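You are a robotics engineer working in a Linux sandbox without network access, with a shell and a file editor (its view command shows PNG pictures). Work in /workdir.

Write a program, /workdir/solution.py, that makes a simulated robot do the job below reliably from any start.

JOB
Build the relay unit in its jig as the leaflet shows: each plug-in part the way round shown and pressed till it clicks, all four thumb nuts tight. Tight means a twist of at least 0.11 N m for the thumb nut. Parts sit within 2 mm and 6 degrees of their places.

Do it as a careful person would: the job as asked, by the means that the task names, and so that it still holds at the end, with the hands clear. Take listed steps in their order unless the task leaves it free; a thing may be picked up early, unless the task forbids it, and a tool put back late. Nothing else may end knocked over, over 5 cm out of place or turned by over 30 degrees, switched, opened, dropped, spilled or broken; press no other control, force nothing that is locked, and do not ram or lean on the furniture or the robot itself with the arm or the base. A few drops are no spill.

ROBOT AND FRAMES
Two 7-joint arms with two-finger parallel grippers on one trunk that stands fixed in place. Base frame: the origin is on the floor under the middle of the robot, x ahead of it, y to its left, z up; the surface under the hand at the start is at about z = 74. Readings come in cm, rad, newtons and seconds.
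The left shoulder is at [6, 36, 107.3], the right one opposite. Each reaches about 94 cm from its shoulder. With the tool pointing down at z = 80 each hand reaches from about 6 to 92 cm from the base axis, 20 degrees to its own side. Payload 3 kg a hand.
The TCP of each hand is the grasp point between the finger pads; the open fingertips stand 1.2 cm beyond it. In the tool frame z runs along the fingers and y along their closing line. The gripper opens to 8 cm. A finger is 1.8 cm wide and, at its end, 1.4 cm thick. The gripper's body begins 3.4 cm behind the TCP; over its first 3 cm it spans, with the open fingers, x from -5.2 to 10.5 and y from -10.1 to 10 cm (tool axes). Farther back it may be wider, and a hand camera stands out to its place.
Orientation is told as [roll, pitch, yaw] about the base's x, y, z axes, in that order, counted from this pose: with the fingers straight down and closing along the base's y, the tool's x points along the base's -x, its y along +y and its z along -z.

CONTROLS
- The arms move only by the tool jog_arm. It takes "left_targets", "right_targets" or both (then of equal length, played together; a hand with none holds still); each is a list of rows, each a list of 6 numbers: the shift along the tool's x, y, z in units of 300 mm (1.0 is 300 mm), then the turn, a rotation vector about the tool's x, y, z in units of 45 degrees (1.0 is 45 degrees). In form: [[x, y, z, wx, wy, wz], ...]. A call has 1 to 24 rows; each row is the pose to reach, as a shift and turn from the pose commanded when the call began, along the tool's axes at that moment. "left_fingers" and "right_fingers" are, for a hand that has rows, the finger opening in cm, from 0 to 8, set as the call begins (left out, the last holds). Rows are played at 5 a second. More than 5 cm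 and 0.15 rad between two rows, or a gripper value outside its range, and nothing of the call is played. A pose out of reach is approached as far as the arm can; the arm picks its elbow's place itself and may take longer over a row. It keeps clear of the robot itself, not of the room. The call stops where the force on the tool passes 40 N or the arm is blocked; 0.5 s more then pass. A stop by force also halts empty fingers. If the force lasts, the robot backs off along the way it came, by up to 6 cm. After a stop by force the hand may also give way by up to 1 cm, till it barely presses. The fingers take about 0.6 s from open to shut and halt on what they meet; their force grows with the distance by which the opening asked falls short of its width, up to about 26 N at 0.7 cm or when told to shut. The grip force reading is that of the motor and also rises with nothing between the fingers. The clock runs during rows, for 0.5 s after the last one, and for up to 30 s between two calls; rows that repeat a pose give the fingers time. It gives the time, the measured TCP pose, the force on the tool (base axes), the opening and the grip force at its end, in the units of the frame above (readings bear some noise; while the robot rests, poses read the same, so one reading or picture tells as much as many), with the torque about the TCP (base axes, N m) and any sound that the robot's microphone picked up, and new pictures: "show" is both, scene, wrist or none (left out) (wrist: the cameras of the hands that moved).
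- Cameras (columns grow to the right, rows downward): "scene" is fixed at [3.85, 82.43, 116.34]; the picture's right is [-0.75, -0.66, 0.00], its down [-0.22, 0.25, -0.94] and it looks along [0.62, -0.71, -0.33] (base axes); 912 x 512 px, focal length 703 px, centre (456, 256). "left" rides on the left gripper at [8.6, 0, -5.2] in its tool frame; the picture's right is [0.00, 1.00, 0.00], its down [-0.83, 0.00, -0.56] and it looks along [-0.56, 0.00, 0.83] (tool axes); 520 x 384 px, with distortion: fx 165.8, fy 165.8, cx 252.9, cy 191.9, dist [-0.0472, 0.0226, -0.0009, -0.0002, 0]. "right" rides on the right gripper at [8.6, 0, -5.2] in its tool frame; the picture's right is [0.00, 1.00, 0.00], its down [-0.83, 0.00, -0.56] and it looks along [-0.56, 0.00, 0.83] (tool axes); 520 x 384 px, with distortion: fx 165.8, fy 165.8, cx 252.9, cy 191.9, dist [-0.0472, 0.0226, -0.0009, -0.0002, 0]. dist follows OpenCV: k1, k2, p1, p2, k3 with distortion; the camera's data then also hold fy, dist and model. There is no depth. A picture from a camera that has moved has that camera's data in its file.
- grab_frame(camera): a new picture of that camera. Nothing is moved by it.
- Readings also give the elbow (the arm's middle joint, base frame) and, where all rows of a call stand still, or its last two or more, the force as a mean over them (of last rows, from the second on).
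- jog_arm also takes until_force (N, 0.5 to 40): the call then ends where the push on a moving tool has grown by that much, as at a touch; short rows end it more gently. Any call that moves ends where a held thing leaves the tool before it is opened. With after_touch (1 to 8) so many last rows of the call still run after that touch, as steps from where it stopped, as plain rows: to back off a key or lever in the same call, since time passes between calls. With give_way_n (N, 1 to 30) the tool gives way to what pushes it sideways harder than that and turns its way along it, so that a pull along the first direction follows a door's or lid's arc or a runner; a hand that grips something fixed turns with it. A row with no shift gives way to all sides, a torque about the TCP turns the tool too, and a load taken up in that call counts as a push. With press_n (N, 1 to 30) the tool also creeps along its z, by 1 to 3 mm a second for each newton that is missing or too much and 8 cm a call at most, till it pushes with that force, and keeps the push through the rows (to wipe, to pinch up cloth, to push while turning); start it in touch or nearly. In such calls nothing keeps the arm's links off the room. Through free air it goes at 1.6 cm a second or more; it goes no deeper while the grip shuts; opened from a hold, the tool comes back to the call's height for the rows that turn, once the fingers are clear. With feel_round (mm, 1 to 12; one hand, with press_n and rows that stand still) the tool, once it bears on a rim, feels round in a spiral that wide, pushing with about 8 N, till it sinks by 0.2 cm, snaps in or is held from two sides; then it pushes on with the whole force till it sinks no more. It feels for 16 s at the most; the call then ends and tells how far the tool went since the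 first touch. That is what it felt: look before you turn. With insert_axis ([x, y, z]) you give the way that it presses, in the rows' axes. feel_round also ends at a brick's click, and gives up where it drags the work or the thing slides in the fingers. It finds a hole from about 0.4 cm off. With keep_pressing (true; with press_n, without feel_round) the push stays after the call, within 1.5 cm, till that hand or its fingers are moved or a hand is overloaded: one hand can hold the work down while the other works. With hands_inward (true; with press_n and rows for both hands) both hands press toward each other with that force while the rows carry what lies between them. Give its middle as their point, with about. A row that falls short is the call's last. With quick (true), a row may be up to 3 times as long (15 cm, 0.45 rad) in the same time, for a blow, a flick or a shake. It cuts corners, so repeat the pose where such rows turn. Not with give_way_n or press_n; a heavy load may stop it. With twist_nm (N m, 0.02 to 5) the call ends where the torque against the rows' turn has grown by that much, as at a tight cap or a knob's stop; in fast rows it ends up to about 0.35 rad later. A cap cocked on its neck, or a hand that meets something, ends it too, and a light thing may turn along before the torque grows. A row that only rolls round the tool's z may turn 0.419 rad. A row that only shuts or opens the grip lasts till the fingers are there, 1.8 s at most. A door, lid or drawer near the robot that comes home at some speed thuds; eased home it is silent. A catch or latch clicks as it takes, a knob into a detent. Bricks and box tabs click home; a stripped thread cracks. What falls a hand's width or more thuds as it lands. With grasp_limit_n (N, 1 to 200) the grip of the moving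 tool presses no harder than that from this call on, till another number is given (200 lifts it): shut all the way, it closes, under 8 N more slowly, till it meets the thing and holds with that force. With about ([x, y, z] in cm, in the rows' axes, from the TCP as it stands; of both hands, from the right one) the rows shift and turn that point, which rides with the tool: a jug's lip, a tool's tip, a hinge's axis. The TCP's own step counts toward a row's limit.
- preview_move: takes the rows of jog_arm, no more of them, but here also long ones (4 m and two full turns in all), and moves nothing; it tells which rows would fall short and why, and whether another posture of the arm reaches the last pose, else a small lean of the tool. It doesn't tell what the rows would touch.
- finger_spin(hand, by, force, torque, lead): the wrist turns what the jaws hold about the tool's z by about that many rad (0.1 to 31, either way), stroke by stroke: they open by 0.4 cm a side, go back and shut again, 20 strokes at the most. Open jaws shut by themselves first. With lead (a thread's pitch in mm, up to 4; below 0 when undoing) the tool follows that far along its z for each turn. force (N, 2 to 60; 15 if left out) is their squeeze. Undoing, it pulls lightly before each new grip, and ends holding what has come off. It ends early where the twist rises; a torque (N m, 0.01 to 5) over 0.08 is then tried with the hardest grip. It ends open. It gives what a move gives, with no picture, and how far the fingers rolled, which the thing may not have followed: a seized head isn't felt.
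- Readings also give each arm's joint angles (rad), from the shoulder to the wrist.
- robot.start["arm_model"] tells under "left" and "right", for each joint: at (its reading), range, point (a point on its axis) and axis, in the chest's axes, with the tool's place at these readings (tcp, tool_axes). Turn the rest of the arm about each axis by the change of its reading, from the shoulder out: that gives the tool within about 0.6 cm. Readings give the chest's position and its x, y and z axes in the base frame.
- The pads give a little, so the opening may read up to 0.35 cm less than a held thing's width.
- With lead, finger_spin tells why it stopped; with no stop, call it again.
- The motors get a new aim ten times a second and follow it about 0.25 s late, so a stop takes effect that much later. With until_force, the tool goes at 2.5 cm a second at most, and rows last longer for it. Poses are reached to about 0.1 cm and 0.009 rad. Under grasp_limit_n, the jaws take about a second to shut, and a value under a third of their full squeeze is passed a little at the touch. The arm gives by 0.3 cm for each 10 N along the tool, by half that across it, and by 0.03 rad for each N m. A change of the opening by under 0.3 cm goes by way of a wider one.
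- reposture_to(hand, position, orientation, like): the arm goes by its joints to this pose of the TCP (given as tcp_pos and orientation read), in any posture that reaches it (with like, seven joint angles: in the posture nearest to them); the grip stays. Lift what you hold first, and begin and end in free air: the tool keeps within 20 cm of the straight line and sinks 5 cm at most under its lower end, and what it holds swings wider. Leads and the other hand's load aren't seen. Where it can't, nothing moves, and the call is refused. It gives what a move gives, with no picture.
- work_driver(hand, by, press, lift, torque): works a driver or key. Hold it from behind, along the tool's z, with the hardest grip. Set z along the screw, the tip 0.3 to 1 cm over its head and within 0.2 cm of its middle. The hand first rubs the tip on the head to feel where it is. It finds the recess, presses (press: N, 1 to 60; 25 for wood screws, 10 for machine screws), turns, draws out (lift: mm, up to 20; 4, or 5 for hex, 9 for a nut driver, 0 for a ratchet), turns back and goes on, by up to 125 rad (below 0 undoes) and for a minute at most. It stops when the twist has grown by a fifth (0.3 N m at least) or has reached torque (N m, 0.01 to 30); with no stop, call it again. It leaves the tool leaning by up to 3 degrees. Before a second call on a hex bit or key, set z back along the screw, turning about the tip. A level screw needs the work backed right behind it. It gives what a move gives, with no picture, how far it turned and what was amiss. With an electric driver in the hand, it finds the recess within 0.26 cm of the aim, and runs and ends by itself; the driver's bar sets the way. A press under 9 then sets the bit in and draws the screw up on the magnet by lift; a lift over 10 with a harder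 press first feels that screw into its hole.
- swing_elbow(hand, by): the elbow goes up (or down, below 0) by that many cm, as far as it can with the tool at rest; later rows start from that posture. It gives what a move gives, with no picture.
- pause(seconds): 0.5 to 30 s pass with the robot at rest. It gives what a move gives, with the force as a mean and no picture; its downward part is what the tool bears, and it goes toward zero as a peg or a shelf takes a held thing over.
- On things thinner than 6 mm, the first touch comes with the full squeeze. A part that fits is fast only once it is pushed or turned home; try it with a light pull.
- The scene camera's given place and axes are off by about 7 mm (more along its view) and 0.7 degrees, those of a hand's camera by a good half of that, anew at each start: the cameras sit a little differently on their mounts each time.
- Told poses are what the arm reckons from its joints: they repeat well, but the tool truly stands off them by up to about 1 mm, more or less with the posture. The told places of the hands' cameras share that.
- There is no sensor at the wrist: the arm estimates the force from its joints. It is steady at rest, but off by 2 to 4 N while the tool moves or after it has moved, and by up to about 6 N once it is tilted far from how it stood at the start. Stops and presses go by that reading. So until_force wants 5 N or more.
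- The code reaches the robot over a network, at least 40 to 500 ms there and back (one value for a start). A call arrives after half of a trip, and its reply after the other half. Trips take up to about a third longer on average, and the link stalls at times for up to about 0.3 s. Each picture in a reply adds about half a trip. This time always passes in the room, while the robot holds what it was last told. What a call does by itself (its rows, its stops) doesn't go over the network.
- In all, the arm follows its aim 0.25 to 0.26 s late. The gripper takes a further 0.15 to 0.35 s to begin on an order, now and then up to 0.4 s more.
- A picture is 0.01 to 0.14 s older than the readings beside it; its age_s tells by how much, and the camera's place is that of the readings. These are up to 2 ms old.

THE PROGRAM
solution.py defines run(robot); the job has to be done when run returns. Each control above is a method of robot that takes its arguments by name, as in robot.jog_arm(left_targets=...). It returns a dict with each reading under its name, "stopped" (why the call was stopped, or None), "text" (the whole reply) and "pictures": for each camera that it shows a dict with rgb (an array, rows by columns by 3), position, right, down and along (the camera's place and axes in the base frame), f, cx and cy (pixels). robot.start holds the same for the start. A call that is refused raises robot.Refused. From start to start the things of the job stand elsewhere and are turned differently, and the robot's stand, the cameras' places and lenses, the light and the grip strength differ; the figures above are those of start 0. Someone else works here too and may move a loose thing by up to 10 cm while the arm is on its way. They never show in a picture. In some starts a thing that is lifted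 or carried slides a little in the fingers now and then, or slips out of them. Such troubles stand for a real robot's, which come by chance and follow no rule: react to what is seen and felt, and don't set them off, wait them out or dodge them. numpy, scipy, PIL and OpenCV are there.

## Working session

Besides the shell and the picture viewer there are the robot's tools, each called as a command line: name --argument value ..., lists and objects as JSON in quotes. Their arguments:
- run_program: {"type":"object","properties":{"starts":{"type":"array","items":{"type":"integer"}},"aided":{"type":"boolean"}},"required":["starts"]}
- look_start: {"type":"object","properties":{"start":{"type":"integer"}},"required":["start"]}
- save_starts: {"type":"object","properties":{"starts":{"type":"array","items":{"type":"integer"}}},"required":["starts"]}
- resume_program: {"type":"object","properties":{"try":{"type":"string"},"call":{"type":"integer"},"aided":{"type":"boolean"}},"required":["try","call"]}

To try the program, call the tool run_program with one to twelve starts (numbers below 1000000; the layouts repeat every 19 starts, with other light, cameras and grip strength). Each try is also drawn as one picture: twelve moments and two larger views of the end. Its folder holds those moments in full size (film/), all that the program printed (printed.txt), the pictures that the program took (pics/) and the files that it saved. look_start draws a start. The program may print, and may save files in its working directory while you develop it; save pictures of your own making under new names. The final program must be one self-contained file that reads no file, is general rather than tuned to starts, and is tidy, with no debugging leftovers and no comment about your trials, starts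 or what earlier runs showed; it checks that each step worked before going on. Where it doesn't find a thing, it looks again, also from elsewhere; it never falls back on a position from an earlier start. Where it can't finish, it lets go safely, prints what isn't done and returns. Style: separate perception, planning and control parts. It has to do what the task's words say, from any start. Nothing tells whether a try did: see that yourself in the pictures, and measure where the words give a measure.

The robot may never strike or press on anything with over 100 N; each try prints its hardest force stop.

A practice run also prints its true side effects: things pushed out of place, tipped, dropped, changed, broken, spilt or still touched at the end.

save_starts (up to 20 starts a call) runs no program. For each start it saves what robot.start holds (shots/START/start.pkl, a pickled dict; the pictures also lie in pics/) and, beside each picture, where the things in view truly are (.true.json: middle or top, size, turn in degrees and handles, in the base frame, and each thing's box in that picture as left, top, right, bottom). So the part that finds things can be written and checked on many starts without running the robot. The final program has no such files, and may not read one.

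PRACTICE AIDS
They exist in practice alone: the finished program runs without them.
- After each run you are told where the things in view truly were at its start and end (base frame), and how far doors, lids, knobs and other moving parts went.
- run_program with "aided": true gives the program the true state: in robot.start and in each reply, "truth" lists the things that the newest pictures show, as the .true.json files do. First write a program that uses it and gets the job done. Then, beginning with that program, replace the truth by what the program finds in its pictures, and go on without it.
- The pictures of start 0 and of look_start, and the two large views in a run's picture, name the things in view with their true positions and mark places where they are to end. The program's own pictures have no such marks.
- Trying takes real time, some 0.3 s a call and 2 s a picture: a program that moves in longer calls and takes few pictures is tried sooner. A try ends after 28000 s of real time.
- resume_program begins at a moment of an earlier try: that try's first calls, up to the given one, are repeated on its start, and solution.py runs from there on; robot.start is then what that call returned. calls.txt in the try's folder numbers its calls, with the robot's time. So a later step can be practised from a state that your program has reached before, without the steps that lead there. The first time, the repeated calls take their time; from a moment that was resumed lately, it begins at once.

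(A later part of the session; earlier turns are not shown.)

```bash
cd /workdir && cat src/i_skills.py src/e_scene.py
```

```text
CLUTTER_HEIGHT = 5.3


def rest_pose(arm):
    return shift(38, 58 * arm.reach.sign, 102) @ DOWN


class Hand:
    """An arm and its camera at work in the scene, keeping clear of what is in it."""

    def __init__(self, camera, scene):
        self.arm, self.camera, self.scene = camera.arm, camera, scene
        self.part, self.held = None, None

    def clearance(self, *more):
        return Clearance(self.arm.reach, [*self.scene.things(self.part), *more])

    def try_to_go(self, goal, opening=None, low=False, then=()):
        """Takes a free way to a pose from which the arm can go on to the poses in then, if there is one.

        Unless low, the way also passes over any loose part whose place is not known.
        """
        arm, clearance, widest = self.arm, self.clearance(), max(opening or 0, self.arm.opening)
        if widest > arm.opening + 0.1 and clearance.of_fingers(arm.aim, widest) < 0.5:
            arm.move(shift(z=4) @ arm.aim)
        load = self.part and Bulk([(self.part.kind.shape, self.held)])
        points = np.vstack([bulk.points for bulk in (HAND_BULK, finger_bulk(round(widest, 1)), load) if bulk])
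        droop = -min((points @ tool[2, :3]).min() for tool in (arm.aim, goal))
        height = 0 if low else self.scene.bench[2, 3] + CLUTTER_HEIGHT + droop
        for route in itertools.islice(clearance.routes(arm.aim, goal, opening or widest, load, height), 4):
            if arm.can_travel([*route, *map(arm.reach.coordinates, then)]):
                arm.travel(route, 4.5 if load is None else 1.8 if self.part.kind.is_plate else 3.0, opening)
                return True
        return False

    def go(self, goal, opening=None, low=False, then=()):
        """Goes to a pose; where the arm's posture is in the way, it mends that first."""
        if self.try_to_go(goal, opening, low, then):
            return
        if self.part:
            self.arm.raise_elbow()
        else:
            self.park()
        if not self.try_to_go(goal, opening, False, then):
            raise NoWay(f'the {self.arm.side} hand finds no free way')

    def park(self):
        arm, rest = self.arm, rest_pose(self.arm)
        if separation(arm.aim, rest)[0] > 2 and not self.try_to_go(rest):
            with contextlib.suppress(Setback):
                arm.move(shift(z=rest[2, 3] - arm.aim[2, 3]) @ arm.aim, 3)
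            arm.unwind_to(rest)
        if arm.is_contorted():
            with contextlib.suppress(Setback):
                arm.unwind_to(rest)

    def look(self):
        return self.camera.look(self.scene)

    def look_at(self, point, distance, yaw, pitch):
        """A picture of a point from about the wished direction, or None if the camera can't get there."""
        clutter = BENCH_TOP, self.scene.bench @ shift(z=CLUTTER_HEIGHT - 1)
        viewpoints = itertools.islice(self.clearance(clutter).viewpoints(point, distance, yaw, pitch), 5)
        return self.look() if any(self.try_to_go(tool, 8.0) for tool in viewpoints) else None

    def look_round(self, point, distance):
        """Pictures of a point from three sides."""
        views = [self.look_at(point, distance, -self.arm.reach.sign * yaw, pitch)
                 for yaw, pitch in ((-30, 10), (30, 32), (110, 10))]
        return [view for view in views if view]

    def aim_for(self, tool, view):
        """The command that brings the tool to a pose, allowing for how far it stood off at the picture."""
        return tool @ inverse(view.tool) @ self.arm.aim

    def holds(self):
        return self.arm.opening > 0.3

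    def check_hold(self):
        if not self.holds():
            raise Setback(f'the {self.part.kind.name} slipped out of the fingers')

    def look_at_load(self):
        """Takes a picture and finds in it how the part sits in the fingers."""
        self.check_hold()
        view = self.look()
        fit = fit_in_hand(view, self.part.kind, self.held, self.scene.things(self.part))
        self.held = fit.pose if fit.support > 0.4 else self.held
        self.part.pose = view.tool @ self.held
        return view

    def let_go(self, depth=1.5):
        """Opens just enough to free the part, and draws back from it."""
        arm = self.arm
        if self.part:
            self.part.pose, self.part = usual_twin(self.part.kind, arm.tool @ self.held), None
        arm.set_fingers(arm.opening + RELEASE_SLACK + 0.05)
        arm.move(arm.aim @ shift(z=-depth - 2), 1.0, settle=2)

    def put_down_here(self):
        """Lowers the held part onto whatever is under it, and lets go."""
        self.arm.feel(shift(z=self.scene.bench[2, 3] - self.arm.aim[2, 3]) @ self.arm.aim, 5)
        self.let_go()


class Handling:
    """Carries out one transfer, and checks each of its steps."""

    def __init__(self, hand, transfer):
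        self.hand, self.arm, self.scene, self.transfer = hand, hand.arm, hand.scene, transfer
        self.part, self.kind, self.grip = transfer.part, transfer.part.kind, transfer.grip
        self.origin, self.working_at = self.part.pose, None

    def judge(self):
        return GripJudge(self.arm.reach, self.scene, self.part)

    def opening(self):
        return self.judge().opening_for(self.part.pose @ self.grip.tool, self.grip.width)

    def run(self):
        self.working_at = self.origin @ self.grip.tool
        self.reach_round(self.close_look())
        stud = self.kind is THUMB_NUT and self.scene.seat_under(self.part)
        if stud:
            self.tighten()
            self.check_seated(nearest_twin(self.kind, self.scene.jig @ shift(*stud), self.part.pose), stud)
            return
        self.grasp()
        if self.transfer.seat is None:
            self.set_down(self.transfer.goal)
        else:
            self.check_seated(self.fit(), self.transfer.seat)

    def hover(self, side_looks):
        """Comes to just over the part, with pictures from some places beside that and, last, from there."""
        hand, tool = self.hand, self.part.pose @ self.grip.tool
        opening, clearance = self.opening(), hand.clearance()
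        above, views = tool @ shift(z=-self.grip.depth - 2), []
        for offset in ((-7, 0, 0), (-3, 6, 0), (-3, -6, 0), (0, 6, -4), (0, -6, -4), (-5, 0, -5)):
            beside = shift(z=3) @ above @ shift(*offset)
            if (len(views) < side_looks and clearance.of_all(beside, opening) > 1.0
                    and hand.try_to_go(beside, opening, bool(views))):
                views.append(hand.look())
        hand.go(above, opening, bool(views), then=[tool])
        return [*views, hand.look()]

    def close_look(self):
        """Hovers over the part and makes sure of its pose. Gives the picture taken from there."""
        part = self.part
        for side_looks in (1, 3) if lean(part.pose) < 4 else (3,):
            part.pose = self.origin
            views = self.hover(side_looks)
            quality = self.scene.confirm(views, part)
            if not 0.3 < quality < CERTAIN:
                break
        if quality < LIKELY or not self.scene.shows(views[-1:], part, 0.3):
            self.scene.lose(part)
            raise Setback(f'the {self.kind.name} is no longer where it was')
        self.origin = part.pose = self.workable_pose(nearest_twin(self.kind, part.pose, self.origin))
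        if self.transfer.seat and self.kind.marks and mark_contrast(views, self.kind, part.pose, ()) < 0.1:
            raise Setback(f'the marks on the {self.kind.name} do not show')
        return views[-1]

    def workable_pose(self, seen):
        """A pose that agrees with the one seen, as far as pictures can tell, and leaves room for the grip."""
        grip, middle = self.grip, shift(*self.kind.shape.middle)
        x, y, _ = ((seen - self.origin) @ middle)[:3, 3]
        swing = turn_about((self.origin @ middle)[:3, 3], Z, heading((seen @ inverse(self.origin))[:, 0]))
        if np.less(separation(self.origin @ grip.tool, seen @ grip.tool), (1.0, 12)).all():
            for place in (seen, shift(x, y) @ swing @ self.origin, self.origin):
                if (np.less(separation(place @ middle, seen @ middle), (0.18, 6)).all()
                        and np.isfinite(self.judge().pick_cost(place @ grip.tool, grip.width, slack=0.06))):
                    return place
        raise Setback(f'the {self.kind.name} lies otherwise than it seemed')

    def reach_round(self, view):
        """Brings the open fingers down round the part."""
        arm, grip = self.arm, self.grip
        target = self.hand.aim_for(self.part.pose @ grip.tool, view)
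        arm.move(target @ shift(z=-grip.depth - 0.6), opening=self.opening())
        if arm.feel(target, 8) and separation(arm.tool, target)[0] > 0.25:
            arm.move(target @ shift(z=-grip.depth - 2))
            self.scene.doubt(self.part.middle)
            raise Setback(f'the fingers met something beside the {self.kind.name}')

    def grasp(self):
        hand, arm, grip = self.hand, self.arm, self.grip
        self.part.views = ()
        arm.set_fingers(0)
        is_as_planned = min(0.78 * grip.width, grip.width - 0.45) < arm.opening < grip.width + 0.3
        if not hand.holds() or grip.is_square and not is_as_planned:
            arm.set_fingers(max(arm.opening, grip.width))
            hand.let_go(grip.depth)
            self.scene.lose(self.part)
            raise Setback(f'the fingers did not close squarely on the {self.kind.name}')
        miss = step_between(arm.tool, self.part.pose @ grip.tool)
        hand.part, hand.held = self.part, from_step(miss * [1, 0, 1, 0, 1, 0]) @ inverse(grip.tool)
        hand.held[1, 3] -= carry(hand.held, self.kind.handle.centre)[1]
        self.lift()
        hand.check_hold()

    def lift(self):
        """Lifts the part straight up, and right off the studs if it is among them."""
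        jig, bulk = self.scene.jig, Bulk([(self.kind.shape, self.hand.held)])
        rise = jig[2, 3] + STUD_HEIGHT + 0.7 - carry(self.arm.tool, bulk.points)[:, 2].min()
        is_over_jig = (abs(carry(inverse(jig), self.arm.tool[:3, 3])[:2]) < JIG.high[:2]).all()
        self.arm.move(shift(z=max(rise, 2) if is_over_jig else 3.5) @ self.arm.aim, 0.9)

    def set_down(self, goal):
        """Lowers the held part onto the bench and lets go of it."""
        hand, arm = self.hand, self.arm
        tool, ground = goal @ inverse(hand.held), Bulk([(self.kind.shape, goal)]).low[2]
        self.working_at = tool
        hand.go(shift(z=2.5) @ tool, then=[tool])
        view = hand.look_at_load() if self.grip.is_square else hand.look()
        too_low = ground - Bulk([(self.kind.shape, tool @ hand.held)]).low[2]
        target = hand.aim_for(tool, view)
        arm.move(shift(z=max(too_low, 0) + (0.6 if self.grip.is_square else 1.2)) @ target, 1.0)
        arm.feel(shift(z=-0.25) @ target, 5, 0.1)
        hand.let_go(self.grip.depth)
        self.part.pose = shift(*self.part.middle[:2], ground) @ on_level(self.kind, levelled(self.part.pose))

    def line_up(self):
        """Brings the part to just above its socket or stud. Gives the seat's pose and the command for it."""
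        hand, part = self.hand, self.part
        for height in (0.5, 0.25):
            view = hand.look_at_load()
            goal = nearest_twin(self.kind, self.scene.seat_pose([view], part, self.transfer.seat), part.pose)
            tool = goal @ inverse(hand.held)
            if not np.isfinite(self.judge().put_cost(tool, self.arm.opening, slack=0.2)):
                raise Setback(f'the {self.kind.name} has slid too far in the fingers')
            target = hand.aim_for(tool, view)
            above = shift(z=self.arm.aim[2, 3] - target[2, 3]) @ target
            if separation(above, self.arm.aim)[0] > 0.3:
                self.arm.move(above, 1.0)
            self.arm.move(shift(z=self.kind.entry + height) @ target, 1.0, settle=2)
        return goal, target

    def height_over(self, goal):
        return (self.arm.tool @ self.hand.held)[2, 3] - goal[2, 3]

    def press_home(self, goal, target):
        """Pushes the part down into its seat; tells whether it got there."""
        arm, sounds = self.arm, self.arm.link.sounds
        sounds.clear()

        def is_home():
            return any('snap' in sound or 'click' in sound for sound in sounds) if self.kind.clicks \
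                else self.height_over(goal) < 0.2

        arm.feel(shift(z=max(self.kind.entry - 1.2, -0.5)) @ target, 6, 0.15)
        if self.kind.entry - 1.0 > self.height_over(goal) > 0.2:
            arm.feel(shift(z=-0.3) @ target, 7)
        if not is_home():
            self.hand.check_hold()
            arm.feel_round(18 if self.kind.clicks else 5)
        return is_home()

    def start_nut(self, goal, target):
        """Sets the nut on the tip of its stud; tells whether it sank onto it."""
        self.arm.feel(target, 5, 0.12)
        self.hand.check_hold()
        if self.height_over(goal) > self.kind.entry - 0.1:
            self.arm.feel_round(4)
        if self.height_over(goal) < 0.15:
            raise DeadEnd('the thumb nut does not meet the thread')
        return self.height_over(goal) < self.kind.entry - 0.1

    def tighten(self):
        self.hand.part = None
        try:
            is_tight = any(self.arm.spin(18) for _ in range(4))
        finally:
            self.hand.let_go(self.grip.depth)
        if not is_tight:
            raise DeadEnd('the thumb nut did not get tight')

    def fit(self):
        """Puts the held part into its seat and lets go of it. Gives the seat's pose."""
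        hand, kind = self.hand, self.kind
        height = kind.entry + (2.8 if kind.clicks else 2)
        tool = self.working_at = self.transfer.goal @ inverse(hand.held)
        hand.go(shift(z=height) @ tool, then=[tool])
        for _ in range(3):
            goal, target = self.line_up()
            if kind is THUMB_NUT and self.start_nut(goal, target):
                self.tighten()
                return goal
            if kind is not THUMB_NUT and self.press_home(goal, target):
                hand.let_go(self.grip.depth)
                return goal
            self.arm.move(shift(z=target[2, 3] + height - self.arm.aim[2, 3]) @ self.arm.aim, 0.7, settle=2)
        raise Setback(f'the {kind.name} does not go into its seat')

    def check_seated(self, goal, seat):
        """Counts the part as fitted if it clicked home, or if the pictures show it in its seat."""
        self.part.pose = goal
        if not (self.kind.clicks or self.scene.shows([self.hand.look()], self.part)
                or self.scene.shows(self.hand.look_round(self.part.middle, 16), self.part)):
            self.scene.lose(self.part)
            raise Setback(f'the {self.kind.name} does not show in its seat')
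        self.scene.mark_fitted(self.part, seat)

    def resting_places(self):
        """Poses on the bench in which the held part can be left, the most useful first."""
        planner = TransferPlanner([self.arm.reach], self.scene, self.part)
        grip = Grip(inverse(self.hand.held), self.arm.opening, self.grip.depth, 0)
        for place in (*[self.transfer.goal] * 3, self.origin, self.origin, DOWN @ self.hand.held):
            _, goal, _ = planner.set_down(self.judge(), grip, on_level(self.kind, place), for_good=True)
            if goal is not None:
                yield goal
        yield self.origin

    def take_stock(self, setback):
        """Notes a mishap, and the loss of the part if it has left the fingers. Tells whether it is still held."""
        hand = self.hand
        self.scene.mishaps.append((self.arm.side, self.working_at, MOST_MISHAPS if isinstance(setback, NoWay) else 1))
        if hand.part:
            self.arm.set_fingers(0)
            self.part.pose = self.arm.tool @ hand.held
            if not hand.holds():
                hand.part = None
                self.scene.lose(self.part, self.origin)
        return hand.part is not None

    def recover(self, setback):
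        """Frees the hand after a setback, by standing a part that it still holds on the bench."""
        if not self.take_stock(setback):
            return
        with contextlib.suppress(Setback):
            self.lift()
        for goal in self.resting_places():
            try:
                self.set_down(goal)
                return
            except Setback as another:
                if not self.take_stock(another):
                    return
        self.hand.put_down_here()


@dataclass(eq=False)
class Part:
    """A part, the seat that it is fitted in, and the close pictures of it where it lies."""
    kind: Kind
    pose: np.ndarray
    seat: tuple = None
    views: tuple = ()

    @property
    def middle(self):
        return carry(self.pose, self.kind.shape.middle)

    @property
    def placed(self):
        return self.kind.shape, self.pose


class Scene:
    """What is known to be where, which parts have gone astray, and which arm had a mishap at which pose."""

    def __init__(self, jig):
        self.leaflet, self.parts, self.lost, self.mishaps = None, [], [], []
        self.anchor(jig)

    def anchor(self, jig):
        self.jig = shift(*jig[:3, 3]) @ turn(Z, heading(jig[:, 0]))
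        self.bench = self.jig @ shift(z=-BASE_HEIGHT)

    def things(self, *without):
        """Shape and pose of everything but the given parts; the bench top comes first."""
        return [*((shape, self.bench @ place) for shape, place in FURNITURE), (JIG, self.jig),
                *((shape, self.leaflet @ place) for shape, place in LEAFLET_BULK if self.leaflet is not None),
                *(part.placed for part in self.parts if part not in without)]

    def loose(self, kind=None):
        return [part for part in self.parts if part.seat is None and kind in (None, part.kind)]

    def fitted(self, kind=None):
        return [part for part in self.parts if part.seat is not None and kind in (None, part.kind)]

    def open_seats(self, kind):
        return [seat for seat in kind.seats if seat not in [part.seat for part in self.fitted(kind)]]

    def missing(self, kind):
        return len(self.open_seats(kind)) - len(self.loose(kind))

    def discover(self, views, around=None):
        """Adds the missing parts that the pictures show, on the whole bench or around a point, and gives them."""
        known = len(self.parts)
        low, high = np.array([BENCH_LEFT, BENCH_FRONT, 0.3]), np.array([BENCH_RIGHT, BENCH_BACK, 4.2])
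        if around is not None:
            x, y, _ = carry(inverse(self.bench), around)
            low[:2], high = np.maximum(low[:2], (x - 18, y - 18)), np.r_[np.minimum(high[:2], (x + 18, y + 18)), 8.5]
        for plates in (True, False):
            kinds = [kind for kind in BUILD_ORDER if kind.is_plate == plates and self.missing(kind)]
            ballot = kinds and Ballot(views, self.things(), self.bench, low, high)
            for kind in sorted(kinds, key=lambda each: len(each.telltales)):
                self.parts += [Part(kind, sighting.pose) for sighting in
                               find_parts(views, ballot, kind, self.missing(kind), self.things())]
        return self.parts[known:]

    def lose(self, part, since=None):
        """Notes where to look for a part: at its last place, and along its way from an earlier one."""
        way = (part.pose if since is None else since)[:2, 3] - part.pose[:2, 3]
        self.parts.remove(part)
        self.lost += [(part.kind, np.r_[part.middle[:2] + share * way, self.bench[2, 3] + 1])
                      for share in np.linspace(0, 1, 1 + int(np.ceil((length(way) - 6) / 20)))]

    def confirm(self, views, part):
        """Refines a loose part's pose from close pictures, and tells how sure it is that the part is there.

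        Where they show it on the same spot but another way round, its earlier pictures have a say too.
        """
        kind, others = part.kind, self.things(part)
        anchor = kind.shape.solids[kind.telltales[0]].centre
        spot = carry(part.pose, anchor)
        sighting = recognise(views, kind, spot, anchor, others, [part.pose])
        earlier = part.views[-8:] if length(carry(sighting.pose, anchor) - spot) < 0.5 else ()
        if earlier and separation(nearest_twin(kind, sighting.pose, part.pose), part.pose)[1] > 45:
            joint = recognise([*earlier, *views], kind, spot, anchor, others, [part.pose, sighting.pose])
            sighting = joint if joint.quality > sighting.quality - 0.15 else sighting
        if sighting.quality > LIKELY:
            part.pose, part.views = sighting.pose, (*earlier, *views)
        return sighting.quality

    def doubt(self, point):
        """Gives up the poses of the loose parts round a point, so that they are looked for anew."""
        for part in self.loose():
            if length(part.middle - point) < 12:
                self.lose(part)

    def seat_under(self, part):
        """The open seat that a part stands in or just over, or None."""
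        offsets = {seat: part.pose[:3, 3] - carry(self.jig, seat) for seat in self.open_seats(part.kind)}
        return next((seat for seat, offset in offsets.items()
                     if length(offset[:2]) < 0.6 and abs(offset[2]) < 0.7 and lean(part.pose) < 20), None)

    def shows(self, views, part, enough=LIKELY):
        """Whether the pictures show a part at the pose that it was just given."""
        fit = fit_pose(views, *part.placed, (5, 3, 2, 1.5), stiffness_of(0.15, 2), self.things(part))
        distance, angle = separation(fit.pose, part.pose)
        return fit.support > enough and distance < 0.25 and angle < (1.2 if part.kind.is_plate else 5)

    def mark_fitted(self, part, seat):
        part.seat, part.pose = seat, nearest_twin(part.kind, self.jig @ shift(*seat), part.pose)

    def seat_pose(self, views, part, seat):
        """Where the pictures put a seat: sockets go by the board, all else by the base and its studs."""
        carrier = self.fitted(MAIN_BOARD)[0] if part.kind.clicks else None
        shape, place = carrier.placed if carrier else (JIG, self.jig)
        others = [each for each in self.things(carrier) if each[0] is not JIG]
        fit = fit_pose(views, shape, place, (4, 2.5, 1.5, 1.5), stiffness_of(0.08, 0.15), others)
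        return (fit.pose if fit.support > 0.45 else place) @ shift(*seat) @ shift(z=-BOARD_TOP if carrier else 0)
```

```bash
cd /workdir && cat src/a_geometry.py src/b_catalogue.py
```

```text
"""Builds the relay unit in its jig, in the order and the way round that the leaflet shows.

Parts of this file: geometry, catalogue (what the things look like), perception, planning,
control, and the job. Lengths are in cm, poses are 4 x 4 matrices in the robot's base frame.
"""
import contextlib
import functools
import itertools
from dataclasses import dataclass, field, replace

import cv2
import numpy as np
from scipy import ndimage
from scipy.linalg import block_diag
from scipy.spatial.transform import Rotation

# =============================================================================================
# Geometry
# =============================================================================================

X, Y, Z = np.eye(3)


def pose(rotation=np.eye(3), position=(0, 0, 0)):
    result = np.eye(4)
    result[:3, :3] = rotation
    result[:3, 3] = position
    return result


def shift(x=0.0, y=0.0, z=0.0):
    return pose(position=(x, y, z))


def turn(axis, degrees):
    return pose(Rotation.from_rotvec(np.radians(degrees) * np.asarray(axis)).as_matrix())


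def turn_about(point, axis, degrees):
    return shift(*point) @ turn(axis, degrees) @ shift(*-point)


def inverse(frame):
    return pose(frame[:3, :3].T, -frame[:3, 3] @ frame[:3, :3])


def carry(frame, points):
    """Points given in a frame, told in the frame's parent."""
    return np.asarray(points) @ frame[:3, :3].T + frame[:3, 3]


def from_step(step):
    """The pose for a shift and a rotation vector."""
    return pose(Rotation.from_rotvec(step[3:]).as_matrix(), step[:3])


def step_between(start, end):
    """Shift and rotation vector that lead from one pose to another, in the first one's axes."""
    relative = inverse(start) @ end
    return np.r_[relative[:3, 3], Rotation.from_matrix(relative[:3, :3]).as_rotvec()]


def separation(first, second):
    """Distance (cm) and angle (degrees) between two poses."""
    step = step_between(first, second)
    return length(step[:3]), np.degrees(length(step[3:]))


def length(vectors):
    return np.linalg.norm(vectors, axis=-1)


def unit(vectors):
    return vectors / np.maximum(length(vectors), 1e-9)[..., None]


def heading(vector):
    return np.degrees(np.arctan2(vector[1], vector[0]))


def lean(frame):
    """Angle between a frame's z axis and the vertical, in degrees."""
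    return np.degrees(np.arccos(np.clip(frame[2, 2], -1, 1)))


def upward_axis(frame):
    """The direction along one of a frame's own axes that points most nearly up."""
    index = abs(frame[2, :3]).argmax()
    return tuple(np.sign(frame[2, index]) * np.eye(3)[index])


def levelled(frame, pivot=(0, 0, 0)):
    """A frame, tipped about one of its points until its upward axis is vertical."""
    swing, centre = np.cross(frame[:3, :3] @ upward_axis(frame), Z), carry(frame, pivot)
    return turn_about(centre, unit(swing), np.degrees(np.arcsin(length(swing)))) @ frame


def wrapped(degrees):
    return (degrees + 180) % 360 - 180


@dataclass
class Solid:
    """A box, or an upright cylinder that fills it."""
    colour: str
    centre: np.ndarray
    half: np.ndarray
    is_round: bool = False

    def skeleton(self):
        """Points along the solid's edges, corners included."""
        steps = [np.linspace(-half, half, int(min(4 * half, 60)) + 2) for half in self.half]
        if self.is_round:
            angles = spread(np.pi, min(0.8, 0.8 / self.half[0]))
            ring = self.half[0] * np.c_[np.cos(angles), np.sin(angles), 0 * angles]
            return self.centre + np.vstack([ring + z * Z for z in (*steps[2][:-1:3], self.half[2])])
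        ends = [(-half, half) for half in self.half]
        return self.centre + [offset for axis in range(3) for offset in
                              itertools.product(*ends[:axis], steps[axis], *ends[axis + 1:])]


def box(colour, x, y, width, depth, bottom, top):
    return Solid(colour, np.array([x, y, (bottom + top) / 2]),
                 np.array([width, depth, top - bottom]) / 2)


def cylinder(colour, x, y, diameter, bottom, top):
    solid = box(colour, x, y, diameter, diameter, bottom, top)
    solid.is_round = True
    return solid


def spread(half, pitch):
    """Evenly spaced values within +-half that keep off the ends."""
    count = max(1, round(2 * half / pitch))
    return ((np.arange(count) + 0.5) / count * 2 - 1) * half


class Shape:
    """A rigid thing made of solids, with the queries that seeing and planning need."""

    def __init__(self, solids, pitch=0.25):
        self.solids, self.pitch = solids, pitch
        self.colours = [solid.colour for solid in solids]
        self.centres = np.array([solid.centre for solid in solids], np.float32)
        self.halves = np.array([solid.half for solid in solids], np.float32)
        self.is_round = np.array([solid.is_round for solid in solids])
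        self.low = (self.centres - self.halves).min(0).astype(float)
        self.high = (self.centres + self.halves).max(0).astype(float)
        self.middle = (self.low + self.high) / 2
        self.radius = length(self.high - self.low) / 2
        self.corners = np.array(list(itertools.product(*zip(self.low, self.high))))
        self.fixed_edges = np.array([[*point, *tangent, index]
                                     for index, solid in enumerate(solids)
                                     for point, tangent in self._edges_of(solid)])

    def _edges_of(self, solid):
        sides = [(-half, half) if half > 0.03 else (0.0,) for half in solid.half]
        if solid.is_round:
            for angle in spread(np.pi, min(self.pitch / solid.half[0], 0.6)):
                out = np.array([np.cos(angle), np.sin(angle), 0])
                for height in sides[2]:
                    yield solid.centre + solid.half[0] * out + height * Z, np.cross(Z, out)
            return
        for axis in np.flatnonzero(solid.half > 0.16):
            places = list(sides)
            places[axis] = spread(solid.half[axis] - 0.08, self.pitch)
            for offset in itertools.product(*places):
                yield solid.centre + offset, np.eye(3)[axis]

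    def edges(self, eye):
        """Points on the edges and on the cylinders' outlines: place, tangent, solid's index."""
        rows = [self.fixed_edges]
        for index in np.flatnonzero(self.is_round & (self.halves[:, 2] > 0.12)):
            centre, half = self.centres[index], self.halves[index]
            towards = (eye - centre) * [1, 1, 0]
            cosine = half[0] / max(length(towards), 1e-6)
            if cosine < 0.9:
                across = np.cross(Z, unit(towards)) * np.sqrt(1 - cosine ** 2)
                rows.append([[*centre + half[0] * (cosine * unit(towards) + side * across) + z * Z,
                              *Z, index]
                             for side in (-1, 1) for z in spread(half[2], min(self.pitch, 0.3))])
        rows = np.vstack(rows)
        return rows[:, :3], rows[:, 3:6], rows[:, 6].astype(int)

    def normals(self, points, solids):
        """The way that the faces of these solids look at points on them, taking each for a box."""
        offsets = (points - self.centres[solids]) / self.halves[solids]
        return np.sign(offsets) * np.eye(3)[abs(offsets).argmax(1)]

    def cast(self, eye, rays):
        """For each ray: how far it goes (inf on a miss) and the solid that it meets (or -1)."""
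        rays = np.where(abs(rays) < 1e-6, 1e-6, rays).astype(np.float32)
        offsets = (self.centres - eye).astype(np.float32)
        enter, leave = [], []
        for axis in range(3):
            middle = offsets[:, axis] / rays[:, axis, None]
            reach = self.halves[:, axis] / abs(rays[:, axis, None])
            enter.append(middle - reach)
            leave.append(middle + reach)
        if self.is_round.any():
            flat, radius = offsets[self.is_round, :2], self.halves[self.is_round, 0]
            square = (rays[:, :2] ** 2).sum(1)[:, None]
            middle = rays[:, :2] @ flat.T / square
            inside = middle ** 2 - ((flat ** 2).sum(1) - radius ** 2) / square
            reach = np.sign(inside) * np.sqrt(abs(inside))
            enter[0][:, self.is_round], leave[0][:, self.is_round] = middle - reach, middle + reach
        enter = np.maximum(np.maximum(enter[0], enter[1]), enter[2])
        leave = np.minimum(np.minimum(leave[0], leave[1]), leave[2])
        enter[(enter > leave) | (enter < 0)] = np.inf
        distance = enter.min(1)
        return distance, np.where(np.isfinite(distance), enter.argmin(1), -1)


class Bulk:
    """The solids of several placed shapes, for telling how near two such sets come."""

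    def __init__(self, placed, keep=lambda solid: True):
        solids = [(solid, place) for shape, place in placed for solid in shape.solids
                  if solid.half.min() > 0.03 and keep(solid)]
        self.axes = np.float32([place[:3, :3] for _, place in solids])
        self.centres = np.float32([carry(place, solid.centre) for solid, place in solids])
        self.halves = np.float32([solid.half for solid, _ in solids])
        self.is_round = np.array([solid.is_round for solid, _ in solids])
        self.points = np.float32(np.vstack([carry(place, solid.skeleton) for solid, place in solids]))
        self.low, self.high = self.points.min(0), self.points.max(0)

    def distances(self, points, which=slice(None)):
        """Signed distances from the points to the solids, one row for each solid."""
        offsets = abs((np.float32(points) - self.centres[which, None]) @ self.axes[which])
        beyond, is_round = offsets - self.halves[which, None], self.is_round[which]
        beyond[is_round, :, 0] += length(offsets[is_round, :, :2]) - offsets[is_round, :, 0]
        beyond[is_round, :, 1] = -1e3
        x, y, z = np.moveaxis(beyond, 2, 0)
        outside = np.sqrt(np.maximum(x, 0) ** 2 + np.maximum(y, 0) ** 2 + np.maximum(z, 0) ** 2)
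        return outside + np.minimum(np.maximum(np.maximum(x, y), z), 0)

    def gap(self, place, other, enough=3.0):
        """The gap to another bulk when this one is put at place; no more than enough."""
        back, result = inverse(place), enough
        theirs = carry(back, other.points)
        theirs = theirs[((theirs > self.low - enough) & (theirs < self.high + enough)).all(1)]
        if len(theirs):
            result = min(result, self.distances(theirs).min())
        reach = abs(back[:3, :3] @ other.axes) @ other.halves[:, :, None]
        near = (abs(carry(back, other.centres) - (self.low + self.high) / 2)
                < reach[:, :, 0] + (self.high - self.low) / 2 + max(result, 0)).all(1)
        if near.any() and result > 0:
            result = min(result, other.distances(carry(place, self.points), near).min())
        return float(result)


# =============================================================================================
# Catalogue. Each thing's frame has the axes of the leaflet's view from above: x to the right,
# y to the back. The origin lies under a small part's foot, and on the top face of a plate.
# =============================================================================================

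STUDS = [(-7.1, 4.6), (7.1, 4.6), (-7.8, -4.6), (7.8, -4.6)]
STUD_HEIGHT, COLLAR_HEIGHT, BASE_HEIGHT = 6.0, 0.8, 1.2
BOARD_THICKNESS, COVER_THICKNESS, SPACER_HEIGHT = 0.16, 0.3, 4.0
SIDES = (-1, 1)

JIG = Shape([
    box('black', 0, 0, 20.92, 14.92, -BASE_HEIGHT + 0.04, -0.45),
    box('white', 0, 0, 17.92, 11.93, -0.45, 0),
    *(cylinder('brass', x, y, 1.12, 0, COLLAR_HEIGHT) for x, y in STUDS),
    cylinder('brass', 0, 0, 1.0, 0, COLLAR_HEIGHT),
    *(cylinder('grey', x, y, 0.48, COLLAR_HEIGHT, STUD_HEIGHT) for x, y in STUDS),
    *(box('white', 8.26 * a, 6.53 * b, 3.44, 0.9, -0.45, 0.25) for a in SIDES for b in SIDES),
    *(box('white', 9.53 * a, 5.05 * b, 0.9, 2.06, -0.45, 0.25) for a in SIDES for b in SIDES),
], pitch=0.5)

BOARD = Shape([
    box('green', 0, 0, 17, 11, -BOARD_THICKNESS, 0),
    box('blue', 0, -0.4, 2.36, 2.36, 0, 2.8),
    box('black', 0, -4.35, 1.18, 0.78, 0, 0.12),
    *(cylinder('brass', x, y, 0.98, 0, 0.01) for x, y in STUDS),
    *(cylinder('any', x, y, 0.55, 0, 0.02) for x, y in STUDS),
    *(box('black', x, 3.1, 1.44, 2.86, 0, 0.66) for x in (-4.5, -1.5, 1.5, 4.5)),
    *(box('green', x, -4.4, 3.24, 1.44, 0, 0.66) for x in (-3.2, 3.2)),
    box('yellow', -6.4, -0.8, 1.02, 2.84, 0, 1.05),
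    box('red', -3.7, -0.8, 1.02, 2.84, 0, 1.05),
    box('purple', 3.6, -0.8, 1.08, 3.44, 0, 1.03),
    box('white', 6.6, -0.8, 1.65, 2.8, 0, 1.0),
], pitch=0.35)

COVER = Shape([
    box('any', 0, 0, 17.96, 11.96, -COVER_THICKNESS + 0.03, 0),
    box('dark', 0, 0, 4.3, 1.12, 0, 1.78),
    box('yellow', 0, -4.75, 6.0, 1.36, 0, 0.02),
    *(cylinder('hole', x, y, 0.66, 0, 0.02) for x, y in STUDS),
], pitch=0.35)

RELAY = Shape([box('orange', 0, 0, 1.25, 2.86, 0.62, 2.88), box('dark', 0, 0, 0.98, 2.46, 0, 0.62),
               box('white', 0, 0.95, 0.8, 0.68, 2.88, 2.98)])
RED_FUSE, YELLOW_FUSE = (Shape([
    box(colour, 0, 0, 0.85, 2.85, 0.62, 2.66), box('grey', 0, 0, 0.6, 2.36, 0, 0.62),
    *(box('grey', 0, side, 0.26, 0.4, 2.66, 2.69) for side in SIDES)]) for colour in ('red', 'yellow'))
CARD = Shape([box('purple', -0.26, 0, 0.18, 3.38, 0.6, 3.46), box('purple', 0.09, 0, 0.52, 3.38, 0.6, 1.09),
              box('grey', 0.095, 0, 0.53, 2.77, 1.09, 3.15), box('dark', 0, 0, 0.54, 2.96, 0, 0.6)])
CONVERTER = Shape([box('black', 0, 0, 1.55, 2.65, 0.62, 2.56), box('black', 0, 0, 1.25, 2.26, 0, 0.62),
                   cylinder('white', 0, 0.7, 0.71, 2.57, 2.6), box('dark', 0, 0, 1.55, 2.65, 2.56, 2.57)])
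PLUG = Shape([box('green', 0, 0, 3.15, 1.45, 0.62, 2.37), box('dark', 0, 0, 2.86, 1.06, 0, 0.62),
              *(cylinder('mark', x, 0.22, 0.28, 2.37, 2.41) for x in spread(1.5, 0.5))])
SPACER = Shape([cylinder('white', 0, 0, 1.19, 0, SPACER_HEIGHT),
                cylinder('dark', 0, 0, 0.53, -0.01, SPACER_HEIGHT + 0.01)])
NUT = Shape([cylinder('brass', 0, 0, 1.96, 0.38, 1.28), cylinder('brass', 0, 0, 1.2, 0, 0.38),
             cylinder('dark', 0, 0, 0.49, -0.01, 1.29)])


@dataclass(eq=False)
class Kind:
    """A sort of part.

    Seats are where its origin belongs, told from the top of the base; entry is how far above a
    seat it meets its socket or stud. Telltales are the solids whose colours give it away, and the
    handle is what the fingers may grip. A half turn about any of the symmetries changes nothing.
    """
    name: str
    shape: Shape
    seats: list
    entry: float
    clicks: bool = True
    symmetries: tuple = ()
    telltales: tuple = (0,)
    handle: Solid = None

    def __post_init__(self):
        self.handle = self.handle or self.shape.solids[0]
        self.is_plate, self.is_round = self.shape.radius > 5, self.handle.is_round
        self.marks = [solid.centre for solid in self.shape.solids
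                      if self.clicks and solid.colour in ('white', 'mark')]


BOARD_TOP = COLLAR_HEIGHT + BOARD_THICKNESS
SOCKET_FLOOR = BOARD_TOP + 0.35
COVER_TOP = BOARD_TOP + SPACER_HEIGHT + COVER_THICKNESS
MAIN_BOARD = Kind('main board', BOARD, [(0, 0, BOARD_TOP)], STUD_HEIGHT - COLLAR_HEIGHT, clicks=False,
                  telltales=(1,), handle=BOARD.solids[1])
GUARD_COVER = Kind('guard cover', COVER, [(0, 0, COVER_TOP)], STUD_HEIGHT - COVER_TOP + COVER_THICKNESS,
                   clicks=False, telltales=(2, 1), handle=COVER.solids[1])
THUMB_NUT = Kind('thumb nut', NUT, [(*stud, COVER_TOP) for stud in STUDS], STUD_HEIGHT - COVER_TOP,
                 clicks=False, symmetries=(2,))
BUILD_ORDER = [
    MAIN_BOARD,
    Kind('relay', RELAY, [(x, 3.1, SOCKET_FLOOR) for x in (-4.5, -1.5, 1.5, 4.5)], 0.31),
    Kind('yellow fuse', YELLOW_FUSE, [(-6.4, -0.8, SOCKET_FLOOR)], 0.7, symmetries=(2,)),
    Kind('red fuse', RED_FUSE, [(-3.7, -0.8, SOCKET_FLOOR)], 0.7, symmetries=(2,)),
    Kind('power converter', CONVERTER, [(6.6, -0.8, SOCKET_FLOOR)], 0.65, telltales=(0, 2)),
    Kind('logic card', CARD, [(3.6, -0.8, SOCKET_FLOOR)], 0.68, handle=box('any', 0, 0, 0.7, 3.3, 1.09, 3.17)),
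    Kind('terminal plug', PLUG, [(x, -4.4, SOCKET_FLOOR) for x in (-3.2, 3.2)], 0.31),
    Kind('spacer', SPACER, [(*stud, BOARD_TOP) for stud in STUDS], STUD_HEIGHT - BOARD_TOP, clicks=False,
         symmetries=(0, 1, 2)),
    GUARD_COVER,
    THUMB_NUT,
]

# What is fixed to the bench around the jig, told from the point of the bench top under the jig.
BENCH_FRONT, BENCH_BACK, BENCH_LEFT, BENCH_RIGHT = -39.0, 38.0, -56.0, 62.0
MAT_LEFT, MAT_RIGHT = -41.0, 55.0
TRAY_HEIGHT = 0.5
BENCH_TOP = Shape([box('any', 0, -1.5, 240, 80, -3, 0)], pitch=50)
WALL = Shape([box('any', 0, 43.5, 240, 10, 0, 120)], pitch=50)
TRAYS = Shape([
    box('dark', -26, -4.5, 19, 17, -1, TRAY_HEIGHT), box('dark', 26, -8, 19, 10, -1, TRAY_HEIGHT),
    *(cylinder('grey', x, -5.5, 0.35, TRAY_HEIGHT, 1.8) for x in (18.8, 23.6, 28.4, 33.2)),
    *(box('black', x, y, 1, 12, 0, 1) for x, y in ((-31, 13.5), (-21, 13.5), (21, 6.5), (31, 6.5))),
    box('black', -26, 13.5, 9, 2, 0, 0.2), box('black', 26, 6.5, 9, 2, 0, 0.2),
    *(box('grey', 11.6 * side, 0, 2.2, 2.3, -1, 0.22) for side in SIDES),
    *(cylinder('grey', 11.7 * side, 0, 0.9, 0.22, 0.45) for side in SIDES)], pitch=0.8)
POCKETS = [*((x, 6, 1.75, 3.15) for x in (-7.2, -2.4, 2.4, 7.2)), (-7.2, 0, 1.35, 3.15), (-2.4, 0, 1.35, 3.15),
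           (2.4, 0, 1.35, 3.75), (7.2, 0, 1.95, 3.05), (-4, -6, 3.55, 1.75), (4, -6, 3.55, 1.75)]
POCKET_RIMS = Shape([
    box('dark', x + a * (width - 0.3) / 2, y + b * (depth - 0.3) / 2, 0.3 if a else width, 0.3 if b else depth,
        TRAY_HEIGHT, 0.93)
    for x, y, width, depth in POCKETS for a, b in ((1, 0), (-1, 0), (0, 1), (0, -1))], pitch=50)
NEIGHBOUR = Shape([box('motley', -68.3, -5.2, 40, 15.2, 0, 1.2), box('motley', -73, -4, 38, 16, 0, 5.5),
                   box('motley', -68.6, 12, 40, 13, 0, 1.5)], pitch=50)
LEAFLET, LEAFLET_TILT = Shape([box('white', 0, 0, 42.0, 0.02, 0, 30.0)], pitch=1), turn(X, -28)
LEAFLET_BULK = [(Shape([box('motley', 0, 0.25, 42.6, 0.7, -0.4, 30.3)], pitch=50), LEAFLET_TILT),
                (Shape([box('motley', 0, 7.5, 42.4, 15, 0, 0.3), box('motley', 0, 11.5, 22, 8, 0, 13)], pitch=50),
                 shift())]
FURNITURE = [(BENCH_TOP, shift()), (WALL, shift()), (TRAYS, shift()), (POCKET_RIMS, shift(-26, -4.5)),
             (NEIGHBOUR, shift()), *((shape, shift(-70.8, 18.4) @ place) for shape, place in LEAFLET_BULK)]

# The hand, in the tool frame.
DOWN = pose(np.diag([-1.0, 1.0, -1.0]))
HAND_CAMERA = turn(Y, -34.2) @ turn(Z, 90)
HAND_CAMERA[:3, 3] = 8.63, 0, -5.2
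PALM = Shape([box('any', 0, 0, 4.0, 20.4, -6.0, -3.45), box('any', 0, 0, 5.4, 20.8, -12.8, -6.0),
              box('any', -3.9, 0, 2.7, 3.4, -8.5, -4.7), box('any', 0, 0, 7.6, 19, -15.5, -11.2),
              cylinder('any', 0, 0, 9.2, -27, -11.0)], pitch=50)
HAND_BODY = [
    (PALM, shift()),
    (Shape([box('any', 0, 0, 2.7, 2.7, -2.9, -0.3)], pitch=50), HAND_CAMERA),
    (Shape([box('any', 3, 0, 7, 1.2, -0.6, 0.6)], pitch=50), shift(3, 0, -9.7) @ turn(Y, -24))]


@functools.lru_cache
def fingers(opening, margin=0.0):
    tiers = ((1.8, 1.36, -1.1, 1.2 + margin), (2.0, 2.0, -2.0, -1.1), (2.1, 2.65, -3.6, -2.0))
    return Shape([box('any', 0, side * (opening + thick + margin) / 2, wide + 2 * margin,
                      thick + margin, low, high)
                  for side in SIDES for wide, thick, low, high in tiers], pitch=50)
```

```bash
cd /workdir && cat src/c_views.py
```

```text
# =============================================================================================
# Perception
# =============================================================================================

MAT_COLOUR = np.array([101.0, 119.0, 133.0])
HUES = {'orange': (24, 10, 0.33), 'red': (0, 12, 0.35), 'yellow': (48, 10, 0.38),
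        'brass': (52, 19, 0.25), 'green': (133, 24, 0.22), 'purple': (264, 22, 0.25),
        'blue': (216, 11, 0.48)}
COLOURS = [*HUES, 'black', 'dark', 'white', 'grey', 'hole', 'mark', 'motley', 'any']
BLACK, DARK = COLOURS.index('black'), COLOURS.index('dark')


def ramp(values, zero, one):
    return np.clip((values - zero) / (one - zero), 0, 1)


def likeness(rgb):
    """How much each balanced pixel looks like each of COLOURS, from 0 to 1."""
    hue, saturation, value = np.moveaxis(cv2.cvtColor(rgb, cv2.COLOR_RGB2HSV), 2, 0)
    chroma = saturation * value
    layers = [ramp(abs(wrapped(hue - centre)), 1.5 * width, 0.8 * width)
              * ramp(saturation, least - 0.08, least + 0.08) * ramp(chroma, 7, 16)
              for centre, width, least in HUES.values()]
    neutral, dull = ramp(saturation, 0.19, 0.1), ramp(chroma, 24, 13)
    layers += [dull * ramp(value, 68, 42), dull * ramp(value, 95, 70), neutral * ramp(value, 62, 105),
               ramp(saturation, 0.3, 0.15) * ramp(value, 25, 50), *[np.full_like(value, 0.45)] * 4]
    return np.stack(layers, 2)


@functools.lru_cache(None)
def colour_codes(shape):
    """The index in COLOURS for each solid of a shape, and last that for a miss."""
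    return np.array([COLOURS.index(colour) for colour in [*shape.colours, 'any']])


class View:
    """A picture from a hand's camera, with its lens, its place and the hand that is in the way."""

    def __init__(self, picture, side, opening, offset=np.zeros(3), mount=np.eye(4)):
        axes = np.c_[picture['right'], picture['down'], picture['along']]
        self.told = pose(Rotation.from_matrix(axes).as_matrix(), picture['position'] - offset)
        self.pose, self.tool = self.told @ mount, self.told @ inverse(HAND_CAMERA)
        self.side, self.opening = side, opening
        self.focal = np.array([picture['f'], picture['fy']])
        self.centre = np.array([picture['cx'], picture['cy']]) - 0.5
        self.distortion = np.array(picture['dist'], float)
        self.raw = np.asarray(picture['rgb'], np.uint8)
        self.size = np.array(self.raw.shape[1::-1])
        self.gains = np.ones(3, np.float32)

    @property
    def eye(self):
        return self.pose[:3, 3]

    def move_by(self, offset):
        self.pose, self.tool = shift(*offset) @ self.pose, shift(*offset) @ self.tool

    @property
    def blockers(self):
        return [(PALM, self.tool), (fingers(round(self.opening, 1)), self.tool)]

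    def likeness(self):
        return np.float16(likeness(cv2.GaussianBlur(self.raw * self.gains, (0, 0), 0.5)))

    def project(self, points):
        local = (points - self.eye) @ self.pose[:3, :3]
        depth = np.maximum(local[..., 2], 0.2 * length(local))
        x, y = local[..., 0] / depth, local[..., 1] / depth
        k1, k2, p1, p2, k3 = self.distortion
        square = x * x + y * y
        radial = 1 + square * (k1 + square * (k2 + square * k3))
        bent = [x * radial + 2 * p1 * x * y + p2 * (square + 2 * x * x),
                y * radial + 2 * p2 * x * y + p1 * (square + 2 * y * y)]
        return np.stack(bent, -1) * self.focal + self.centre

    def rays(self, pixels):
        bent = ((np.asarray(pixels, float) - self.centre) / self.focal).reshape(-1, 1, 2)
        flat = cv2.undistortPointsIter(bent, np.eye(3), self.distortion, None, None,
                                       (cv2.TERM_CRITERIA_COUNT, 20, 0)).reshape(-1, 2)
        return unit(np.c_[flat, np.ones(len(flat))]) @ self.pose[:3, :3].T

    def contains(self, pixels, margin=3):
        return ((pixels > margin) & (pixels < self.size - 1 - margin)).all(-1)

    def sample(self, pixels):
        """Balanced colours at a 2-d array of pixel places."""
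        return cv2.remap(self.raw, pixels.astype(np.float32), None, cv2.INTER_LINEAR,
                         borderMode=cv2.BORDER_REPLICATE).astype(np.float32) * self.gains

    def trace(self, rays, others=()):
        """How far each ray gets before the hand or another thing stops it, and that one's colour."""
        ranges, codes = np.full(len(rays), np.inf), np.full(len(rays), COLOURS.index('any'))
        for shape, place in [*self.blockers, *others]:
            towards = carry(place, shape.middle) - self.eye
            beside = towards @ towards - shape.radius ** 2
            near = np.flatnonzero(rays @ towards > (np.sqrt(beside) if beside > 0 else -np.inf))
            if len(near):
                reach, solids = shape.cast(carry(inverse(place), self.eye), rays[near] @ place[:3, :3])
                first = reach < ranges[near]
                ranges[near[first]], codes[near[first]] = reach[first], colour_codes(shape)[solids[first]]
        return ranges, codes

    def sees(self, points, others=(), margin=3):
        """Which of the points are in the picture and not hidden."""
        seen, towards = self.contains(self.project(points), margin), points - self.eye
        seen[seen] = self.trace(unit(towards[seen]), others)[0] > length(towards[seen]) - 0.1
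        return seen


@dataclass
class EdgeMatches:
    """Points of a shape's edges, and how far (pixels) from each the picture shows an edge."""
    points: np.ndarray
    slopes: np.ndarray
    offsets: np.ndarray
    weights: np.ndarray
    solids: np.ndarray
    is_outline: np.ndarray


def visible_edges(view, shape, place, others):
    """Edge points in sight: place, pixel, normal in the picture, solid, colours to either side."""
    eye = carry(inverse(place), view.eye)
    local, tangents, solids = shape.edges(eye)
    points = carry(place, local)
    pixels = view.project(points)
    along = view.project(carry(place, local + 0.01 * tangents)) - pixels
    ranges = length(local - eye)
    keep = view.contains(pixels) & (length(along) * ranges > 0.003 * view.focal[0])
    keep[keep] = shape.cast(eye, unit(local[keep] - eye))[0] > ranges[keep] - 0.06
    if not keep.any():
        return None
    points, pixels, solids, ranges = points[keep], pixels[keep], solids[keep], ranges[keep]
    normals = unit(along[keep])[:, ::-1] * [1, -1]
    own, codes = colour_codes(shape)[solids], []
    keep, is_bordered = own != COLOURS.index('mark'), False
    for side in (-1, 1):
        beside = shape.cast(eye, view.rays(pixels + side * normals) @ place[:3, :3])[1]
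        free, behind = view.trace(view.rays(pixels + 2 * side * normals), others)
        codes.append(np.where((beside < 0) & (behind == own) & (own < len(HUES)), own, colour_codes(shape)[beside]))
        keep, is_bordered = keep & (free > ranges - 0.4), is_bordered | (beside == solids)
    keep &= is_bordered
    return [each[keep] for each in (points, pixels, normals, solids, np.stack(codes, 1))] if keep.any() else None


def match_edges(view, shape, place, reach, others=()):
    """Looks across each visible edge of the shape, up to reach pixels, for the picture's edge."""
    edges = visible_edges(view, shape, place, others)
    if edges is None:
        return None
    points, pixels, normals, solids, codes = edges
    offsets = np.arange(-np.ceil(reach) - 2, np.ceil(reach) + 2.1, 0.5)
    lines = pixels[:, None] + offsets[:, None] * normals[:, None]
    aside = normals[:, None, ::-1] * [1, -1]
    profiles = sum(view.sample(lines + k * aside) for k in (-1.2, -0.4, 0.4, 1.2)) / 4
    contrast = length(profiles[:, 5:-3] + profiles[:, 6:-2] - profiles[:, 3:-5] - profiles[:, 2:-6]) / 3
    offsets = offsets[4:-4]

    alike, rows = likeness(profiles), np.arange(len(points))
    first, second = alike[rows, :, codes[:, 0]], alike[rows, :, codes[:, 1]]
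    is_dark = np.isin(codes, (BLACK, DARK))
    is_outline = (codes[:, 0] != codes[:, 1]) & ~is_dark.all(1)
    change = first[:, :-8] - first[:, 8:] + second[:, 8:] - second[:, :-8]
    inner, outer = profiles[:, :-8].sum(2), profiles[:, 8:].sum(2)
    change += 3 * (inner - outer) / (inner + outer + 30) * np.diff(1.0 * is_dark)
    fitting = np.where(is_outline[:, None], np.clip(0.2 + change, 0.03, 1),
                       0.02 + first[:, :-8] * first[:, 8:])
    merit = contrast / (contrast + 8) * fitting
    merit[:, [0, -1]] = 0
    merit[:, 1:-1] *= (contrast[:, 1:-1] >= contrast[:, :-2]) & (contrast[:, 1:-1] > contrast[:, 2:])
    best = np.clip((merit * np.exp(-(offsets / reach) ** 2)).argmax(1), 1, len(offsets) - 2)
    before, peak, after = (contrast[rows, best + k] for k in (-1, 0, 1))
    fine = np.clip(0.25 * (after - before) / np.maximum(2 * peak - before - after, 1e-6), -0.25, 0.25)
    slopes = np.stack([((view.project(points + 0.01 * axis) - pixels) * normals).sum(1) / 0.01
                       for axis in (X, Y, Z)], 1)
    weights = merit[rows, best] * ramp(peak, 1.0, 3.0) * np.where(is_outline, 1, 0.4)
    return EdgeMatches(points, slopes, offsets[best] + fine, weights, solids, is_outline)


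def leverage(matches, frame):
    """Pixels by which the matched points move for a small step of a frame that carries them."""
    slopes = matches.slopes @ frame[:3, :3]
    return np.c_[slopes, np.cross(carry(inverse(frame), matches.points), slopes)]


def robust_solve(jacobian, offsets, weights, stiffness, pull, scale):
    """Least squares that ignores outliers; stiffness draws the unknowns towards pull."""
    step = np.zeros(len(pull))
    for width in (2 * scale, scale, scale, scale):
        trust = weights / (1 + ((offsets - jacobian @ step) / width) ** 2) ** 2 / max(scale, 0.7) ** 2
        information = jacobian.T @ (jacobian * trust[:, None]) + stiffness
        step = np.linalg.solve(information, jacobian.T @ (trust * offsets) + stiffness @ pull)
    return step, information


@dataclass
class Fit:
    """A pose found from edges, the share of outline that the pictures bear out, and its spread."""
    pose: np.ndarray
    support: float = 0.0
    covariance: np.ndarray = field(default_factory=lambda: np.eye(6))


def stiffness_of(shifts, degrees, axes=np.eye(3)):
    """The weight of a prior that allows these shifts and turns about the given axes."""
    spreads = np.r_[np.ones(3) * shifts, np.radians(np.ones(3) * degrees)]
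    both = np.kron(np.eye(2), axes)
    return both @ np.diag(spreads ** -2.0) @ both.T


def fit_pose(views, shape, guess, reaches=(6, 4, 2.5, 1.5), stiffness=None, others=(), prior=None):
    """Refines a pose until the shape's edges lie on those in the pictures."""
    place, prior = guess, guess if prior is None else prior
    full = np.eye(6 + 3 * len(views)) / 0.02 ** 2
    full[:6, :6] = stiffness_of(1.0, 20) if stiffness is None else stiffness
    for reach in reaches:
        found = [(k, match_edges(view, shape, place, reach, others)) for k, view in enumerate(views)]
        found = [(k, matches) for k, matches in found if matches is not None]
        if not found:
            return Fit(guess)
        jacobian = np.vstack([np.c_[leverage(matches, place), np.kron(np.eye(len(views))[k], matches.slopes)]
                              for k, matches in found])
        offsets, weights, is_outline = (np.concatenate([getattr(matches, name) for _, matches in found])
                                        for name in ('offsets', 'weights', 'is_outline'))
        pull = np.r_[step_between(place, prior), np.zeros(3 * len(views))]
        step, information = robust_solve(jacobian, offsets, weights, full, pull, 0.5 * reach)
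        place = place @ from_step(step[:6])
    borne_out = ramp(weights, 0.02, 0.15) * ramp(abs(offsets - jacobian @ step), 1.2, 0.5)
    support = borne_out[is_outline].sum() / max(is_outline.sum(), 8)
    return Fit(place, support, np.linalg.inv(information)[:6, :6])


def calibrate(views, jig):
    """Finds how a camera truly sits on its hand, and the jig's pose, from views all round the jig."""
    mount, count = np.eye(4), len(views)
    stiffness = block_diag(stiffness_of(2, 10), stiffness_of(0.5, 0.5), *[stiffness_of(0.03, 0.08)] * count)
    for reach in (10, 7, 5, 3, 2, 1.5, 1.5):
        found = [(k, match_edges(view, JIG, jig, reach)) for k, view in enumerate(views)]
        found = [(k, matches, -leverage(matches, views[k].pose)) for k, matches in found if matches]
        jacobian = np.vstack([np.c_[leverage(matches, jig), of_camera, np.kron(np.eye(count)[k], of_camera)]
                              for k, matches, of_camera in found])
        offsets, weights = (np.concatenate([getattr(matches, name) for _, matches, _ in found])
                            for name in ('offsets', 'weights'))
        pull = np.r_[np.zeros(6), step_between(mount, np.eye(4)), np.zeros(6 * count)]
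        step, _ = robust_solve(jacobian, offsets, weights, stiffness, pull, 0.5 * reach)
        jig, mount = jig @ from_step(step[:6]), mount @ from_step(step[6:12])
        for view in views:
            view.pose = view.told @ mount
    return mount, jig
```

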